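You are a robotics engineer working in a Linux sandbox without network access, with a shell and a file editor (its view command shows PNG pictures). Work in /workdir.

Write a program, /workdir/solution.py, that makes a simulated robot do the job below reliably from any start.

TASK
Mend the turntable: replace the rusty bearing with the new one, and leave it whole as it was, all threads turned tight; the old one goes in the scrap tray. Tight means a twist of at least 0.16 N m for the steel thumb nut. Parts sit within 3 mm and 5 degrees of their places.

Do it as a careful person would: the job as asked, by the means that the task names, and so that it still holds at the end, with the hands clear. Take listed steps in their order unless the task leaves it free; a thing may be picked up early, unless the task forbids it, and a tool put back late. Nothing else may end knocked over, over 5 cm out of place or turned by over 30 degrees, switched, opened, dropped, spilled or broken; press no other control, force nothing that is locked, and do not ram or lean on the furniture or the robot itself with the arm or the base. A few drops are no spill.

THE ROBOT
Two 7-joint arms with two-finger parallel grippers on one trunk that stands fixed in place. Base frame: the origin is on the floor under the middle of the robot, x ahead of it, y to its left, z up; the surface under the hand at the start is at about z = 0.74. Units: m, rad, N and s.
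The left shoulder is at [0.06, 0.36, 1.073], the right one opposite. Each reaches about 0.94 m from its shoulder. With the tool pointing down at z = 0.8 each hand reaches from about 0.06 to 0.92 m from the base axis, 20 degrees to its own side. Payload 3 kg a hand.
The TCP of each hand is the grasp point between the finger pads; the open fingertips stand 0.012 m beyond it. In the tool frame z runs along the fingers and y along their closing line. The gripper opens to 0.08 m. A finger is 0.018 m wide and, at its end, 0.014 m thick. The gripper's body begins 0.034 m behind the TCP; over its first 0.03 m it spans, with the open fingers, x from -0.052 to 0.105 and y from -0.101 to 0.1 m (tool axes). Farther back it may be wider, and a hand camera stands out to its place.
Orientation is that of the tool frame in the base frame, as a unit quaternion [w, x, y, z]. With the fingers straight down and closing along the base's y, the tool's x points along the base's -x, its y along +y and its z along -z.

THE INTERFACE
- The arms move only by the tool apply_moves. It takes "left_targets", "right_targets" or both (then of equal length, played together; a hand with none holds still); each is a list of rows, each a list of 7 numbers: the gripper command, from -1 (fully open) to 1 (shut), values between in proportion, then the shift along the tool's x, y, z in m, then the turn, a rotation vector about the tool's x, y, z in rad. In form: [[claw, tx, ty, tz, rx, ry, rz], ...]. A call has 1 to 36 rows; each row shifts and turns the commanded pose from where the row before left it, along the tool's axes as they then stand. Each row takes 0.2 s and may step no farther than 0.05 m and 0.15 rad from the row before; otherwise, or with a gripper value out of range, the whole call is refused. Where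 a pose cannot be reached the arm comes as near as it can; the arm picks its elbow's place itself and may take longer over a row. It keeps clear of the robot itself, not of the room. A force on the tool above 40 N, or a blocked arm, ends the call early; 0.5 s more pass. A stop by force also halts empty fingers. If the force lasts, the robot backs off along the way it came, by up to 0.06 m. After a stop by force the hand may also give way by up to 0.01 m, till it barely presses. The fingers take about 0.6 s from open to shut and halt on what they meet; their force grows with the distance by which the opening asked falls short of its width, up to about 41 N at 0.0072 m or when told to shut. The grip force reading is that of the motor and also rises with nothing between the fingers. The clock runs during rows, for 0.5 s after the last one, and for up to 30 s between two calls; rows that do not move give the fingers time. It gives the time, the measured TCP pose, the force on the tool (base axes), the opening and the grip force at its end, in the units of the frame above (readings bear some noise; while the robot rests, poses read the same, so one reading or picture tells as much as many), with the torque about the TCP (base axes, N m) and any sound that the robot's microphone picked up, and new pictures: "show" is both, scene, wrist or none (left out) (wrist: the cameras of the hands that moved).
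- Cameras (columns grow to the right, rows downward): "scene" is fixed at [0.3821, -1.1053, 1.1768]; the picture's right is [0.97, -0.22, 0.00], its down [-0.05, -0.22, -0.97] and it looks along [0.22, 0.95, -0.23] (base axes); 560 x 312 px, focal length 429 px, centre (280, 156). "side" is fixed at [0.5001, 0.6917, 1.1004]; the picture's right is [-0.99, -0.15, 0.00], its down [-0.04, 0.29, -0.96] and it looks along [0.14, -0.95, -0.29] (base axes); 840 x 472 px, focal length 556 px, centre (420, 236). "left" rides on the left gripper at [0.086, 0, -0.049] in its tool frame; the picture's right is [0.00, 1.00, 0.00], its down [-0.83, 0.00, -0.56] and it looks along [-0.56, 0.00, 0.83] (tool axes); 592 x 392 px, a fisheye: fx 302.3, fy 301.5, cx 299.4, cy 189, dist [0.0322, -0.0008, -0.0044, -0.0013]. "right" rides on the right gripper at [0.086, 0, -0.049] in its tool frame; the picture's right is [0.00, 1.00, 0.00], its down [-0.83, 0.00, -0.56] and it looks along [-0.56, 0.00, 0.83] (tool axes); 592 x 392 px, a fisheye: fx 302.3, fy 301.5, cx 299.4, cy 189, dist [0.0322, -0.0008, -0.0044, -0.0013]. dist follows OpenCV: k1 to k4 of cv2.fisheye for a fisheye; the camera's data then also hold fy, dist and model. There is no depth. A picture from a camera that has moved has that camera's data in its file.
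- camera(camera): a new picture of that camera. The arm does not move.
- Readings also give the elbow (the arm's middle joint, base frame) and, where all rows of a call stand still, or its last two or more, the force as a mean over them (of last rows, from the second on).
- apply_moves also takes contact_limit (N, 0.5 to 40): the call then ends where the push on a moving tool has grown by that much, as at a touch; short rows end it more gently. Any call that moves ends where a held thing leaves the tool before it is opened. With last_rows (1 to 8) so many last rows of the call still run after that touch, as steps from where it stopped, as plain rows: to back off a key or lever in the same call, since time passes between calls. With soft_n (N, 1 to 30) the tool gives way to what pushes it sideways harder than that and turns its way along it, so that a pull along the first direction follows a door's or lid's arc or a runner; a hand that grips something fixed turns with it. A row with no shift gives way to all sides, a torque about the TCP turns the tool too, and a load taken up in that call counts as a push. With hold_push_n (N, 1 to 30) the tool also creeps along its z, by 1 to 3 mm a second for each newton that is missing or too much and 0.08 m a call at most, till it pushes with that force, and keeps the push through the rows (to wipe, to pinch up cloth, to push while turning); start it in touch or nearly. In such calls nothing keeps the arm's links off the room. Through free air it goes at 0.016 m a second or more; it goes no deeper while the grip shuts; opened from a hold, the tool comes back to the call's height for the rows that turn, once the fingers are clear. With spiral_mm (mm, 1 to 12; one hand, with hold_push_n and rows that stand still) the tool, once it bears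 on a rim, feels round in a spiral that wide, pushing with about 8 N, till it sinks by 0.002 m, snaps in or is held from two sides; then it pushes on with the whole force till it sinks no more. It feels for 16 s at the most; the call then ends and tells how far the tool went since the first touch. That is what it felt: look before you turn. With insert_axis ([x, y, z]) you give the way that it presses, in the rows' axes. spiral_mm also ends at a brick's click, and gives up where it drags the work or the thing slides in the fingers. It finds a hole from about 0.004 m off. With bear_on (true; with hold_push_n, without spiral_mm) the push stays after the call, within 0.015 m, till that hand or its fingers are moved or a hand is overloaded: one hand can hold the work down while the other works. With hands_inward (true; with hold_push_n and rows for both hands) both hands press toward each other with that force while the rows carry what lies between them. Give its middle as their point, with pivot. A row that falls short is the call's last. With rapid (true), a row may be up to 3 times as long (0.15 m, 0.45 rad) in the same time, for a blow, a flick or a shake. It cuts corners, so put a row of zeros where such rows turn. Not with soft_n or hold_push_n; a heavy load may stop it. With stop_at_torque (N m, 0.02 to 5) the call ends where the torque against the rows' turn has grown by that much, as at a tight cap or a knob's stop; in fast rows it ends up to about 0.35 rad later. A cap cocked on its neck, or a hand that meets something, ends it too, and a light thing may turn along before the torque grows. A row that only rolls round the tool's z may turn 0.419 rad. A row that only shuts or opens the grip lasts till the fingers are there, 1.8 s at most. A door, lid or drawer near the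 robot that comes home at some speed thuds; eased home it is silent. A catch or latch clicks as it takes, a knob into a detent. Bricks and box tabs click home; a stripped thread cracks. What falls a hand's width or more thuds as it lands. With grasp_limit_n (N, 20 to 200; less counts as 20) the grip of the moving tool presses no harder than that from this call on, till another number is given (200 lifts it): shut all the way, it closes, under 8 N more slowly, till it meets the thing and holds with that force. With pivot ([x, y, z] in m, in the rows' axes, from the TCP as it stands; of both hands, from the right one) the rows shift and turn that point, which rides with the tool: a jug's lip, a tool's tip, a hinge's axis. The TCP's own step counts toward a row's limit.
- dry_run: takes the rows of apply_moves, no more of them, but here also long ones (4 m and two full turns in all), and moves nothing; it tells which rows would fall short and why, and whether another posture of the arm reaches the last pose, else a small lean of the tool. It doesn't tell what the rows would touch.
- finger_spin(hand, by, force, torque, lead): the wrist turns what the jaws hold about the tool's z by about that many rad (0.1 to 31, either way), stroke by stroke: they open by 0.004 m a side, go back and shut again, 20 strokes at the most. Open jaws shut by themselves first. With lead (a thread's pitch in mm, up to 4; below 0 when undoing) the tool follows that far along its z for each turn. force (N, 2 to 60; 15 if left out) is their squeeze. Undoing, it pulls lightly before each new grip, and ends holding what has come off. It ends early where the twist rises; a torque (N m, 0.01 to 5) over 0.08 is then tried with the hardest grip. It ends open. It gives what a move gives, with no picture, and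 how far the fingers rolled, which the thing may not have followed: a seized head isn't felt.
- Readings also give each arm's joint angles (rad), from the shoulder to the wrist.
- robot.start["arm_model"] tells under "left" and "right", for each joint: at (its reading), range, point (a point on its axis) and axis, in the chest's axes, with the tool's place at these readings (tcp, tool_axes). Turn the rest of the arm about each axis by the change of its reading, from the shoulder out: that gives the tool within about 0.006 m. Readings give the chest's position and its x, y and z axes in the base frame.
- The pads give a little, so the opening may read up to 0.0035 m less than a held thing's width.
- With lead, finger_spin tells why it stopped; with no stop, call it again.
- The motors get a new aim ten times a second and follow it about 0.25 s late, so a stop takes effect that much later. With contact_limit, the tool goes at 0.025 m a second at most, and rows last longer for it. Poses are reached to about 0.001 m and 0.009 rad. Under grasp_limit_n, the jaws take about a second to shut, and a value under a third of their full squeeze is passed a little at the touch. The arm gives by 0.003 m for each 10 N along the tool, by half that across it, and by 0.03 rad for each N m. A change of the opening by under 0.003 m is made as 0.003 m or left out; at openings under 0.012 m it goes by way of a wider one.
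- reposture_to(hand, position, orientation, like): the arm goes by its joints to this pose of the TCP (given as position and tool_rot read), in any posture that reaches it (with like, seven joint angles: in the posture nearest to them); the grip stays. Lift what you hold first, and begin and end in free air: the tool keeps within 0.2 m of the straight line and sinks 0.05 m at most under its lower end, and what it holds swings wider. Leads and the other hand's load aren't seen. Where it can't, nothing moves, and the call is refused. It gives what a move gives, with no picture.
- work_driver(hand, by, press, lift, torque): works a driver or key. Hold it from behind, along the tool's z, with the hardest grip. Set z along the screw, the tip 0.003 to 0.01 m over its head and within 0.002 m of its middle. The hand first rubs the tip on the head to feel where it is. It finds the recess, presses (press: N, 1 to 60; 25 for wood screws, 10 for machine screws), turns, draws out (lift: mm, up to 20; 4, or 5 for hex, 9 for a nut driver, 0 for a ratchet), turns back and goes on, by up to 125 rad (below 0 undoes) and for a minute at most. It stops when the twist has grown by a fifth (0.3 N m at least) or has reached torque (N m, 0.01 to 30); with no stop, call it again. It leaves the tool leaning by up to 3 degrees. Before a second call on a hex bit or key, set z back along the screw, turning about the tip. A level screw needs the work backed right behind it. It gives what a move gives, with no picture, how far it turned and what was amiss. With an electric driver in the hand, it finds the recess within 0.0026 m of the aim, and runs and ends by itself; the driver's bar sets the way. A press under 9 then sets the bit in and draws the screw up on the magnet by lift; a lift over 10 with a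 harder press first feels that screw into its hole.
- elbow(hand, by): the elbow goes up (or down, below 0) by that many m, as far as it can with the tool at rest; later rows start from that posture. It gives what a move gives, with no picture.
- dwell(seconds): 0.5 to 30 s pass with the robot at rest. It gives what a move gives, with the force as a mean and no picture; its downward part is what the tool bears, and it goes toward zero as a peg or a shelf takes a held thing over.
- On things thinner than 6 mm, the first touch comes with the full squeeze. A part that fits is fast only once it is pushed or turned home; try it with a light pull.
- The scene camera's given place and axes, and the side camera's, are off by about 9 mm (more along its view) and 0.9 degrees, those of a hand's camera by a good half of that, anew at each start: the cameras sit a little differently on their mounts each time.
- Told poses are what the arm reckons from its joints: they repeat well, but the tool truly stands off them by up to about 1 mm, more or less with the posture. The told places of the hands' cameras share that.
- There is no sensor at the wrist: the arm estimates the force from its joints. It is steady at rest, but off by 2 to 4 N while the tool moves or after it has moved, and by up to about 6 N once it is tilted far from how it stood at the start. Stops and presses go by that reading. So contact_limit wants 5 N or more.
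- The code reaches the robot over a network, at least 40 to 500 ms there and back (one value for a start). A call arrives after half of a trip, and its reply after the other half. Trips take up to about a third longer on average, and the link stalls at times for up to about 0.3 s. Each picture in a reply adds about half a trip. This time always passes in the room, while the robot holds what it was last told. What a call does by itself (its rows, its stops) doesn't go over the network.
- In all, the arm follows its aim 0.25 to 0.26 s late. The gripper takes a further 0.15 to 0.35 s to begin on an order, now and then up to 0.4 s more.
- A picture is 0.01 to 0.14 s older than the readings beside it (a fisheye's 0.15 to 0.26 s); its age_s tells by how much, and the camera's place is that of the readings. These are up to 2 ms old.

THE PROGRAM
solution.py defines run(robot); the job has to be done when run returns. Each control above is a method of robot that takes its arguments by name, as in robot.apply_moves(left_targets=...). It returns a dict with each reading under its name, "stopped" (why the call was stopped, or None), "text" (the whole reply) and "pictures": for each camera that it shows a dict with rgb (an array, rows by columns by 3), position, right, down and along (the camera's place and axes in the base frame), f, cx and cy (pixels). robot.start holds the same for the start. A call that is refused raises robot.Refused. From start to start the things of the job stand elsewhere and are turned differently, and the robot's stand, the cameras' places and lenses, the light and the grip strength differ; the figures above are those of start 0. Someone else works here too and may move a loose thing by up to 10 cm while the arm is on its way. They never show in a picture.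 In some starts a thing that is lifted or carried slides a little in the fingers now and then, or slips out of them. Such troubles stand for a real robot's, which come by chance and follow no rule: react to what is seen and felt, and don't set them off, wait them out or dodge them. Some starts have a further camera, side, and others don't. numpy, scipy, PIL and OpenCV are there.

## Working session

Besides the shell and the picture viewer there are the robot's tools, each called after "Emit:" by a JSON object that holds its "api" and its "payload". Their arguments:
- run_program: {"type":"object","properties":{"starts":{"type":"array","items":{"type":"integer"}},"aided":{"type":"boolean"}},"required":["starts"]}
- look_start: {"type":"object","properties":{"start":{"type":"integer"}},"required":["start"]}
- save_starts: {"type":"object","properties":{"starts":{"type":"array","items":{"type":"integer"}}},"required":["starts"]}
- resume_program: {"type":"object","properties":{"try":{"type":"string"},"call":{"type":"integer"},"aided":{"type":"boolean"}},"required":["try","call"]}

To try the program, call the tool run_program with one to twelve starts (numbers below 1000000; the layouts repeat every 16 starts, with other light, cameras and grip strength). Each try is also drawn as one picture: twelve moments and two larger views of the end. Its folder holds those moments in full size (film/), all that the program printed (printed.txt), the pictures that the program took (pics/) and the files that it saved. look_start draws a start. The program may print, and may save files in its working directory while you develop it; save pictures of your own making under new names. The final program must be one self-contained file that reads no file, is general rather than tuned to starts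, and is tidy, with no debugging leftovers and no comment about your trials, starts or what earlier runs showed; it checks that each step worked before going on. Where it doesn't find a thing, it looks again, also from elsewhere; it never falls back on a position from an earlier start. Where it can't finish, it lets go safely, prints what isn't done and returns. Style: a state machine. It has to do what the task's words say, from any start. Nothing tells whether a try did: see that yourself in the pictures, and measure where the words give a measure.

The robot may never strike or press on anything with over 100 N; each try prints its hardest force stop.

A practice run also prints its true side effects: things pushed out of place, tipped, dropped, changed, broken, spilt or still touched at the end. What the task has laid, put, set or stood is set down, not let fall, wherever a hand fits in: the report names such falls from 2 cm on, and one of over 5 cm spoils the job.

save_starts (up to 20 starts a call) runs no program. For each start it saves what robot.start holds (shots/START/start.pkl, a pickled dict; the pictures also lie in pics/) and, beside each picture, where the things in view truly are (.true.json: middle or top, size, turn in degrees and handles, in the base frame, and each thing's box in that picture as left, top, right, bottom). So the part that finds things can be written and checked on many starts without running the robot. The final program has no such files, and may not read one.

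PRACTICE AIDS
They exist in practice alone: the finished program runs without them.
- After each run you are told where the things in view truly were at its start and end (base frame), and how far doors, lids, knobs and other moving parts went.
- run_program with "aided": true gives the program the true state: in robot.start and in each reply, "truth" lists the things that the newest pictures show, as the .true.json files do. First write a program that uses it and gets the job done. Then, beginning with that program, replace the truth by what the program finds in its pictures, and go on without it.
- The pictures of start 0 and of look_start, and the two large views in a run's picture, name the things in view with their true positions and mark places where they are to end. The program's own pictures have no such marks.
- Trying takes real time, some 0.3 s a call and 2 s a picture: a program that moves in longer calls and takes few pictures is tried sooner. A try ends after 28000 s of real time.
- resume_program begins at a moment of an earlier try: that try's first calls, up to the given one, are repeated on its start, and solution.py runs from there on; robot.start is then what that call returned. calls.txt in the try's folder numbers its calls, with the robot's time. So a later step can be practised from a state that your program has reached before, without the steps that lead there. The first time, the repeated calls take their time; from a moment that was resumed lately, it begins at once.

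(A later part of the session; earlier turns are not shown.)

View /workdir/v/a.png

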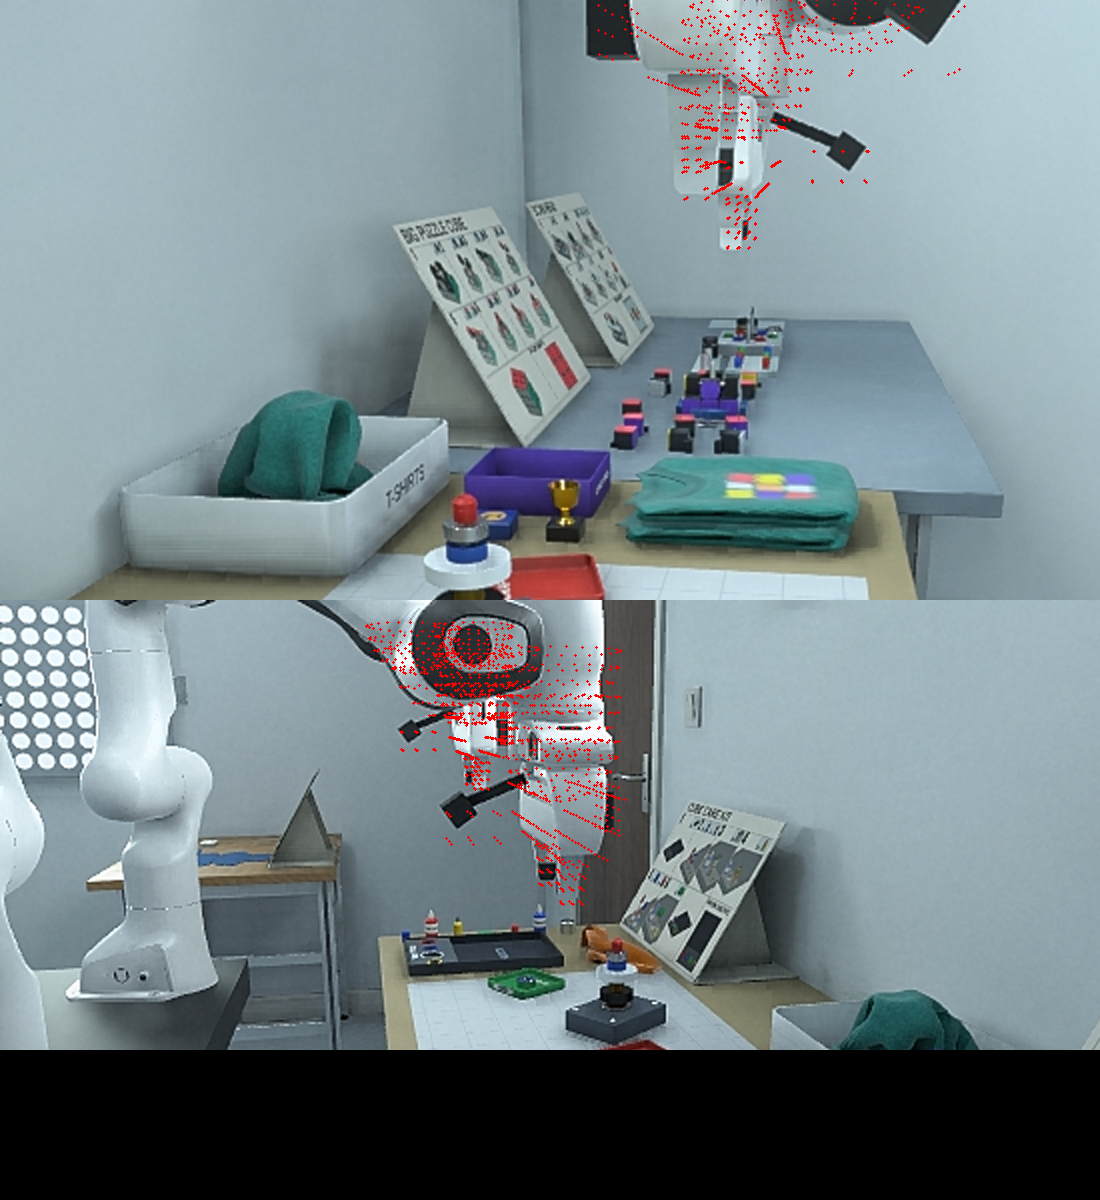

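View /workdir/runs/027_start12/film.png

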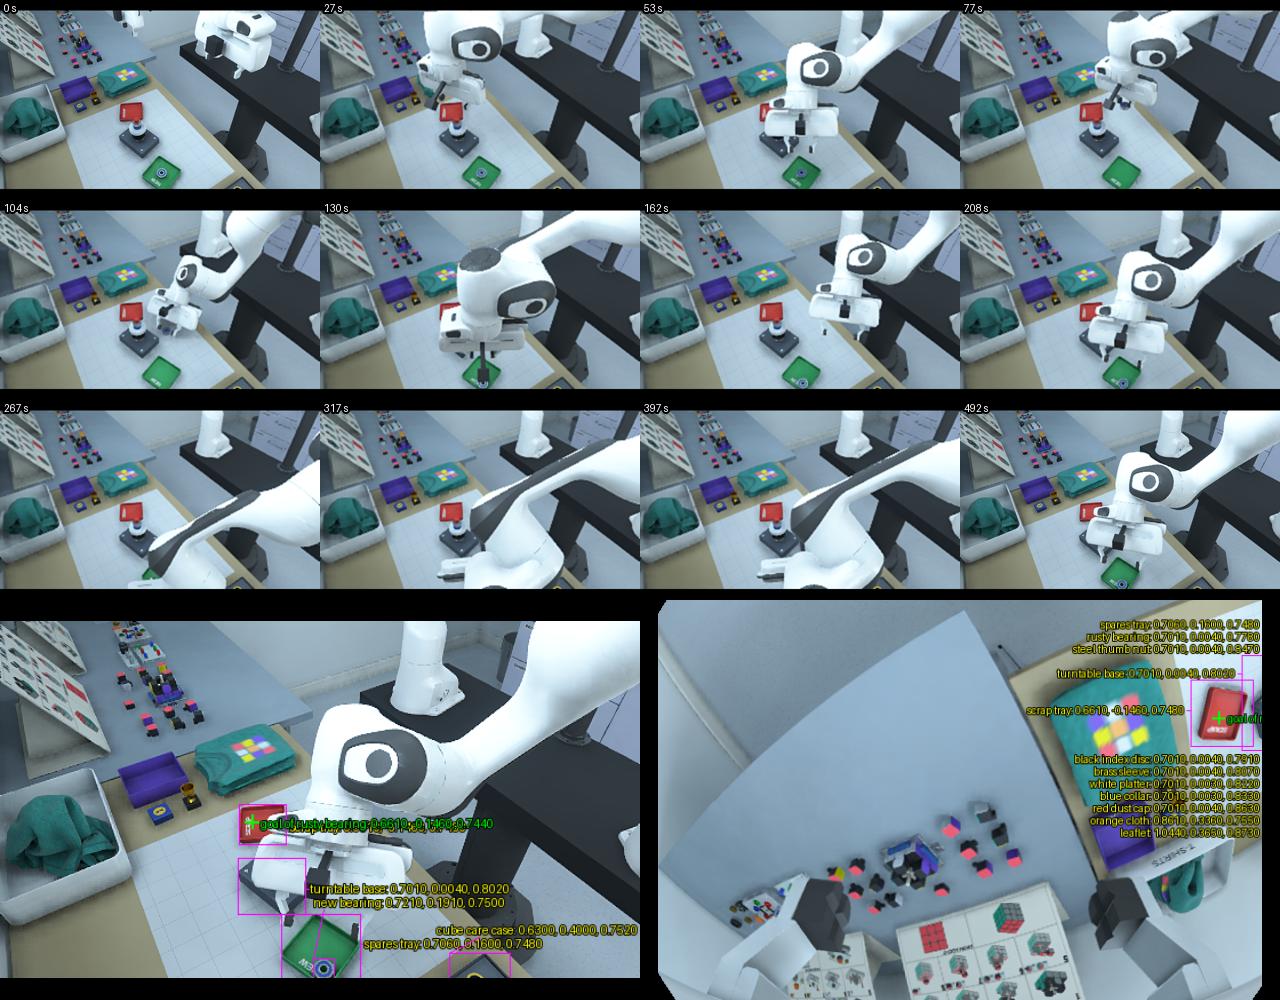

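```bash
cd /workdir; ls; wc -l src/*.py; cat build.sh; cat src/p1_head.py src/p4_hand.py
```

```text
build.sh
dev
pics
runs
shots
solution.py
src
start0
summ.py
v
   64 src/p1_head.py
  238 src/p2_view.py
  217 src/p3_parts.py
  276 src/p4_hand.py
  678 src/p5_job.py
 1473 total
#!/bin/bash
cd /workdir; cat src/p*.py > solution.py
if [ "$1" != final ]; then cat dev/wrap.py "$@" >> solution.py; fi
python3 -c "import ast;ast.parse(open('/workdir/solution.py').read())"
"""Mend the turntable: strip the spindle, scrap the rusty bearing, fit the new one and rebuild the stack.

Parts are handled with the tool leaning by 45 degrees, camera uppermost: the spindle then passes
between palm and camera, and the camera looks straight down on whatever is between the fingers.
Only the nut is turned with the tool upright.
"""
from collections import Counter, namedtuple
from contextlib import suppress
from itertools import product

import cv2
import numpy as np
from scipy.optimize import least_squares
from scipy.spatial.transform import Rotation

UP = np.array([0.0, 0.0, 1.0])

# Sizes and heights of the things of the job, in m.
TABLE = 0.740
BASE_SIZE = np.array([0.120, 0.090])
BASE_TOP = TABLE + 0.030
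SPINDLE_TOP = TABLE + 0.123
TRAY_WIDTH = 0.095
TRAY_WALL = 0.003
TRAY_FLOOR = TABLE + 0.004
TRAY_RIM = TABLE + 0.016
THREAD_PITCH = 0.00125
THREAD_TURNS = 6

# A part with a bevel is closed on top. The rings are radii on the upper face, each with its colour.
# A boss (diameter, height) is a narrower foot under the part.
Part = namedtuple("Part", "name diameter height bore bevel seat rings boss", defaults=[(0.0, 0.0)])
RUSTY = Part("rusty bearing", 0.032, 0.012, 0.011, 0.0, TABLE + 0.032, ((0.008, "brown"), (0.013, "brown")))
NEW = Part("new bearing", 0.032, 0.012, 0.011, 0.0, TABLE + 0.032, ((0.0105, "blue"), (0.0068, "pale")))
DISC = Part("black index disc", 0.048, 0.014, 0.011, 0.0, TABLE + 0.044, ((0.011, "black"), (0.020, "black")))
SLEEVE = Part("brass sleeve", 0.022, 0.018, 0.011, 0.0, TABLE + 0.058, ((0.0083, "brass"),))
PLATTER = Part("white platter", 0.058, 0.012, 0.011, 0.0, TABLE + 0.076, ((0.017, "white"), (0.025, "white")))
COLLAR = Part("blue collar", 0.028, 0.011, 0.011, 0.0, TABLE + 0.088, ((0.008, "blue"), (0.012, "blue")))
NUT = Part("steel thumb nut", 0.029, 0.014, 0.009, 0.0, TABLE + 0.100, ((0.008, "pale"), (0.012, "pale")), (0.017, 0.005))
CAP = Part("red dust cap", 0.016, 0.016, 0.010, 0.003, TABLE + 0.115, ((0.0055, "red"),))
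UPPER_PARTS = [DISC, SLEEVE, PLATTER, COLLAR, NUT, CAP]


def heading(angle):
    """Level unit vectors at the given angles."""
    return np.stack([np.cos(angle), np.sin(angle), np.zeros_like(angle, dtype=float)], axis=-1)


def at_height(point, z):
    return np.array([point[0], point[1], z])


def gap(a, b):
    """Distance between two points as seen from above."""
    return float(np.hypot(a[0] - b[0], a[1] - b[1]))


def ramp(value, low, high):
    """0 at low, 1 at high, linear in between."""
    return np.clip((value - low) / (high - low), 0.0, 1.0)


def box_corners(xs, ys, zs):
    return np.array([[x, y, z] for x in xs for y in ys for z in zs])


# ---------------------------------------------------------------------------------------------- the hands

LEAN = np.radians(45)
GRIP_HEIGHT = 0.019                 # of the leaning TCP over a part's foot: the fingers' corners just clear the ground
HOVER = SPINDLE_TOP + 0.029         # TCP height at which a held part passes over the spindle
LOOKOUT = TABLE + 0.340
LOOKOUT_PLACES = [(0.64, 0.04), (0.55, 0.20), (0.55, -0.15), (0.74, 0.10), (0.45, 0.0)]
EASY_REACH = 0.52                   # distance from the shoulder that suits the arm best
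FULL_GRIP = 200
# Headings of the leaning tool against the line from the shoulder, best first. The mirrored ones lie most of a turn away.
WORK_ANGLES = np.array([1.05, 0.8, 1.3, 0.55, 1.55, 1.8])
ALL_ANGLES = np.r_[WORK_ANGLES, 2 * np.pi - WORK_ANGLES]
# Points on the lower half of a unit ball.
BOWL = np.vstack([circle(UP, 1 + round(24 * np.sin(tilt))) * np.sin(tilt) - UP * np.cos(tilt) for tilt in np.linspace(0, np.pi / 2, 7)])


class Setback(Exception):
    """A step has not worked."""


def tool_axes(yaw, lean):
    """The tool leaning toward the heading yaw, camera uppermost, with its closing line level."""
    return Rotation.from_euler("ZY", [yaw, -lean]).as_matrix() @ np.diag([1.0, -1.0, -1.0])


class Hand:
    """One arm. Rows continue from the commanded pose, so that is tracked and checked against the readings."""

    def __init__(self, robot, name):
        self.robot, self.name = robot, name
        self.side = 1 if name == "left" else -1
        self.shoulder = np.array(robot.start["chest position"]) + [0.06, 0.36 * self.side, 0.0]
        self.reply = robot.start
        self.mount, self.calibrated = np.zeros(6), False
        self.claw, self.open_width, self.held_width = -1.0, 0.08, 0.0
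        self.heard, self.strained = "", False
        self.resync()

    def reading(self, name):
        return np.array(self.reply[f"{self.name}_{name}"])

    def measured_axes(self):
        return Rotation.from_quat(np.roll(self.reading("tool_rot"), -1)).as_matrix()

    def resync(self):
        """Take the measured pose as the commanded one; the last joint tells which full turn the yaw is in."""
        self.point, self.axes = self.reading("position"), self.measured_axes()
        rough = self.yaw_at(self.point, self.reading("joint angles")[6] + np.pi)
        self.yaw = rough + (np.arctan2(self.axes[0, 1], -self.axes[1, 1]) - rough + np.pi) % (2 * np.pi) - np.pi
        self.lean = np.arctan2(self.axes[:, 2] @ heading(self.yaw), -self.axes[2, 2])

    def yaw_at(self, point, angle):
        return np.arctan2(point[1] - self.shoulder[1], point[0] - self.shoulder[0]) + self.side * angle

    def angle(self):
        return self.side * (self.yaw - self.yaw_at(self.point, 0.0))

    def wrist(self, point, axes):
        """The wrist's middle in a pose: behind the gripper, and set off from its axis toward the shoulder."""
        inward = np.cross(np.cross(axes[:, 2], self.shoulder - point), axes[:, 2])
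        return point - 0.21 * axes[:, 2] + 0.088 * inward / np.linalg.norm(inward)

    def slack(self, point, axes):
        """How far a pose is from stretching the arm straight, and from folding it up."""
        return min(0.719 - np.linalg.norm(self.wrist(point, axes) - self.shoulder),
                   np.linalg.norm(point - 0.21 * axes[:, 2] - self.shoulder) - 0.285)

    def body(self, point, axes, opening):
        """Points all over the gripper and its camera in a pose, and over the underside of the wrist."""
        groups = [box_corners((-0.009, 0, 0.009), side * (opening / 2 + np.linspace(0, thick, 3)), (z,))
                  for side in (-1, 1) for z, thick in ((0.013, 0.013), (0.0, 0.015), (-0.012, 0.022), (-0.024, 0.030))]
        groups += [box_corners((-x, x), np.linspace(-0.1, 0.1, 17), (z,)) for x, z in ((0.018, -0.034), (0.028, -0.055), (0.032, -0.085))]
        groups.append(box_corners((-0.040, -0.052), (-0.018, 0, 0.018), np.linspace(-0.088, -0.048, 5)))
        groups.append(box_corners((0.06, 0.085, 0.105), (-0.02, 0, 0.02), (-0.065, -0.04)))
        links = [point - back * axes[:, 2] + 0.055 * BOWL for back in (0.13, 0.17, 0.21)]
        return np.vstack([point + np.vstack(groups) @ axes.T, *links, self.wrist(point, axes) + 0.065 * BOWL])

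    def drawn_in(self, point, axes, spare=0.004):
        """The point, moved toward or away from the shoulder as far as the arm needs."""
        while self.slack(point, axes) < spare and abs(gap(point, self.shoulder) - EASY_REACH) > 0.002:
            point = point + np.copysign(0.002, EASY_REACH - gap(point, self.shoulder)) * heading(self.yaw_at(point, 0.0))
        return point

    def work_yaws(self, point, spare=0.015, angles=WORK_ANGLES, lean=LEAN):
        """The headings, best first, with which the leaning tool can come down on a point."""
        yaws = [self.yaw_at(point, angle) for angle in angles]
        return [yaw for yaw in yaws if min(self.slack(at_height(point, z), tool_axes(yaw, lean)) for z in (point[2], HOVER)) > spare]

    def play(self, rows, **options):
        """Play rows, keeping what was heard meanwhile; returns why they were stopped, if they were."""
        self.reply = self.robot.apply_moves(**{f"{self.name}_targets": rows}, **options)
        self.heard += " ".join(line for line in self.reply["text"].splitlines() if line.startswith("heard"))
        stopped = self.reply["stopped"] or ""
        if "left the tool" in stopped:
            self.resync()
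            raise Setback("the held part slipped out of the fingers")
        return stopped

    def send(self, rows, **options):
        """Play rows that end at the commanded pose; returns False where a touch ended them."""
        stopped = self.play(rows, **options)
        if "row's line" in stopped:
            return False
        error = self.reading("position") - self.point
        turned = Rotation.from_matrix(self.axes.T @ self.measured_axes()).magnitude()
        astray = np.linalg.norm(error) > 0.012 or turned > 0.04
        if stopped or astray or "out of reach" in self.reply["text"]:
            self.resync()
        elif not options:
            self.point = self.point + 0.6 * error
        if stopped or astray:
            self.strained = not stopped
            raise Setback(f"the {self.name} hand did not get where it was sent ({stopped[:80] or 'out of reach'})")
        return True

    def move(self, point, yaw=None, lean=None, step=0.03, rest=0, **options):
        """Go to a pose, then stand still for so many rows; returns False where a touch ended the move."""
        start, old = self.point, np.array([self.yaw, self.lean])
        new = np.array([self.yaw if yaw is None else yaw, self.lean if lean is None else lean])
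        distance, turn = np.linalg.norm(point - start), np.linalg.norm(new - old)
        rolling = old[1] == new[1] == 0 and distance < 0.003
        count = int(np.ceil(max(1, distance / step, turn / (0.41 if rolling else 0.135))))
        shares = list(np.arange(1, count + 1) / count) + [1.0] * rest
        for first in range(0, len(shares), 36):
            rows = []
            for share in shares[first:first + 36]:
                self.yaw, self.lean = new if share == 1 else old + share * (new - old)
                place, axes = start + share * (point - start), tool_axes(self.yaw, self.lean)
                if share < 1 and place[2] > HOVER - 0.001 and not rolling:
                    place = self.drawn_in(place, axes, min(0.004, self.slack(point, tool_axes(*new))))
                turning = Rotation.from_matrix(self.axes.T @ axes).as_rotvec()
                rows.append([self.claw, *map(float, (place - self.point) @ self.axes), *map(float, turning)])
                self.point, self.axes = place, axes
            if not self.send(rows, **options):
                line = (point - start) / max(distance, 1e-9)
                self.point = start + line * np.clip((self.reading("position") - start) @ line, 0, distance)
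                return False
        return True

    def lift_to(self, z, **options):
        return self.move(at_height(self.point, z), **options)

    def feel_to(self, z, limit):
        """Go slowly up or down to a height; returns False where a touch of limit newtons came first."""
        return self.lift_to(z, step=0.005, contact_limit=limit)

    def ease_to(self, z, limit=8):
        """The same where no touch is expected: since the force reading wanders, a first stop is checked by a second try."""
        if self.feel_to(z, limit):
            return True
        self.lift_to(self.point[2] - np.copysign(0.003, z - self.point[2]))
        return self.feel_to(z, limit)

    def travel(self, point, yaw, lean=LEAN, rest=1):
        """Rise over all that stands on the table and go to a pose up there, or as near to it as the arm reaches."""
        if self.point[2] < HOVER - 0.001:
            self.lift_to(HOVER)
        angle = self.side * (yaw - self.yaw_at(point, 0.0))
        if (self.lean > 0 or lean > 0) and (angle > np.pi) != (self.angle() > np.pi):
            gate = self.drawn_in(at_height(self.point, max(self.point[2], HOVER + 0.03)), tool_axes(0.0, 0.0), 0.02)
            for each in (self.angle(), angle):
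                self.move(gate, self.yaw_at(gate, np.clip(each, 1.3, 2 * np.pi - 1.3)), 0.0)
        self.move(self.drawn_in(point, tool_axes(yaw, lean), 0.001), yaw, lean, rest=rest)

    def set_opening(self, width):
        """Set the opening that the next rows ask for."""
        self.claw = float(np.clip(1 - width / 0.04, -1, 1))
        self.open_width = width or self.open_width

    def grip(self, width, **options):
        self.set_opening(width)
        self.send([[self.claw, 0, 0, 0, 0, 0, 0]], **options)

    def shut_on(self, width, force=FULL_GRIP):
        """Shut the fingers; returns whether they hold something of this width."""
        self.held_width = width
        self.grip(0, grasp_limit_n=force)
        return self.holds()

    def holds(self):
        return abs(self.reading("opening") - self.held_width + 0.001) < 0.003 and self.reading("grasp_force") > 8

    def push_down(self, force, **options):
        """Push straight down for a while."""
        self.play([[self.claw, 0, 0, 0, 0, 0, 0]] * 6, hold_push_n=force, insert_axis=list(map(float, -UP @ self.axes)), **options)
        self.resync()

    def turn_to_stop(self, angle, torque):
        """Turn slowly about the vertical; returns whether the twist grew by that much on the way."""
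        count = min(36, int(np.ceil(abs(angle) / 0.06)))
        stopped = self.play([[self.claw, 0, 0, 0, *map(float, UP @ self.axes * angle / count)]] * count, stop_at_torque=torque)
        self.resync()
        return bool(stopped)

    def look(self):
        picture = self.robot.camera(camera=self.name)["pictures"][self.name]
        return View(picture, self.reading("position"), self.measured_axes(), self.reading("opening"), self.mount)

    def look_down_on(self, point, z, back=0.035, aside=0.0):
        """A view of a place, with the TCP at the height z, so far short of it and so far to its left."""
        poses = [(at_height(point, z) - back * heading(yaw) + aside * heading(yaw + np.pi / 2), yaw) for yaw in self.yaw_at(point, WORK_ANGLES)]
        self.travel(*max(poses, key=lambda pose: min(self.slack(pose[0], tool_axes(pose[1], LEAN)), 0.015)), rest=2)
        return self.look()

    def untangle(self):
        """Go back, high above the table, to the posture in which the arm began."""
        self.reply = self.robot.elbow(hand=self.name, by=0.3)
        with suppress(Setback):
            self.move(self.drawn_in(at_height(self.point, LOOKOUT), self.axes, 0.02))
        position, orientation, like = (list(self.robot.start[f"{self.name}_{name}"]) for name in ("position", "tool_rot", "joint angles"))
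        self.reply = self.robot.reposture_to(hand=self.name, position=position, orientation=orientation, like=like)
        self.strained = False
        self.resync()

    def withdraw(self):
        """Go up and out to this hand's own side."""
        point = np.array([0.40, 0.52 * self.side, TABLE + 0.38])
        if gap(point, self.point) > 0.01:
            self.travel(point, self.yaw_at(point, np.clip(self.angle(), 1.05, 2 * np.pi - 1.3)), self.lean, rest=0)


# ---------------------------------------------------------------------------------------------- room to work

Block = namedtuple("Block", "pose size radius top hollow")
CLUTTER_TOP = TABLE + 0.08


def block_distance(block, points):
    """Distance of points from a block's side as seen from above; below 0 within it."""
    local = np.abs((points - at_height(block.pose, 0)) @ heading(block.pose[2] + np.array([0, np.pi / 2])).T) - block.size / 2
    return np.linalg.norm(np.maximum(local, 0), axis=-1) + np.minimum(local.max(axis=-1), 0) - block.radius


class Floor:
    """Maps of how far within the mat, within the bare table, and from all unknown things each place is."""

    STEP = 0.004

    def __init__(self, views, base, known):
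        self.grid = level_grid(base, 0.44, self.STEP, TABLE)
        white = np.any([block_distance(block, self.grid) < 0.012 for block in known], axis=0)
        tan = np.zeros_like(white)
        for view in views:
            steep = np.linalg.norm((self.grid - view.origin)[..., :2], axis=2) < 1.3 * (view.origin[2] - TABLE)
            white |= steep & (view.read(view.likeness("white"), self.grid) > 0.5)
            tan |= steep & (view.read(view.likeness("tan"), self.grid) > 0.5)
        mat = self.middle_patch(white, cv2.MORPH_OPEN)
        bare = self.middle_patch(mat | tan, cv2.MORPH_CLOSE)
        table_edge, mat_edge = (np.argmax(mask.sum(axis=1) > 25) for mask in (bare, mat))
        bare[table_edge:mat_edge] = True
        self.on_mat, self.on_table = self.depth(mat), self.depth(bare)
        bare[:table_edge] = True
        self.off_clutter = self.depth(bare)

    @staticmethod
    def middle_patch(mask, cleaning):
        labels = cv2.connectedComponents(cv2.morphologyEx(mask.astype(np.uint8), cleaning, np.ones((3, 3))))[1]
        return labels == labels[len(labels) // 2, len(labels) // 2]

    def depth(self, mask):
        return cv2.distanceTransform(np.pad(mask.astype(np.uint8), 1), cv2.DIST_L2, 5)[1:-1, 1:-1] * self.STEP

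    def at(self, layer, points):
        return View.sample(layer, (points[..., 1::-1] - self.grid[0, 0, 1::-1]) / self.STEP)

    def clearance(self, points, blocks, middle):
        """The least distance of a body's points from the known things, and from all else that stands on the table."""
        least = np.maximum(self.at(self.off_clutter, points) - self.STEP, points[:, 2] - CLUTTER_TOP).min()
        for block in blocks:
            aside = block_distance(block, points)
            if block.hollow and block_distance(block, middle) < 0:
                aside = -aside - TRAY_WALL
            least = min(least, np.maximum(aside, points[:, 2] - block.top).min())
        return least
```

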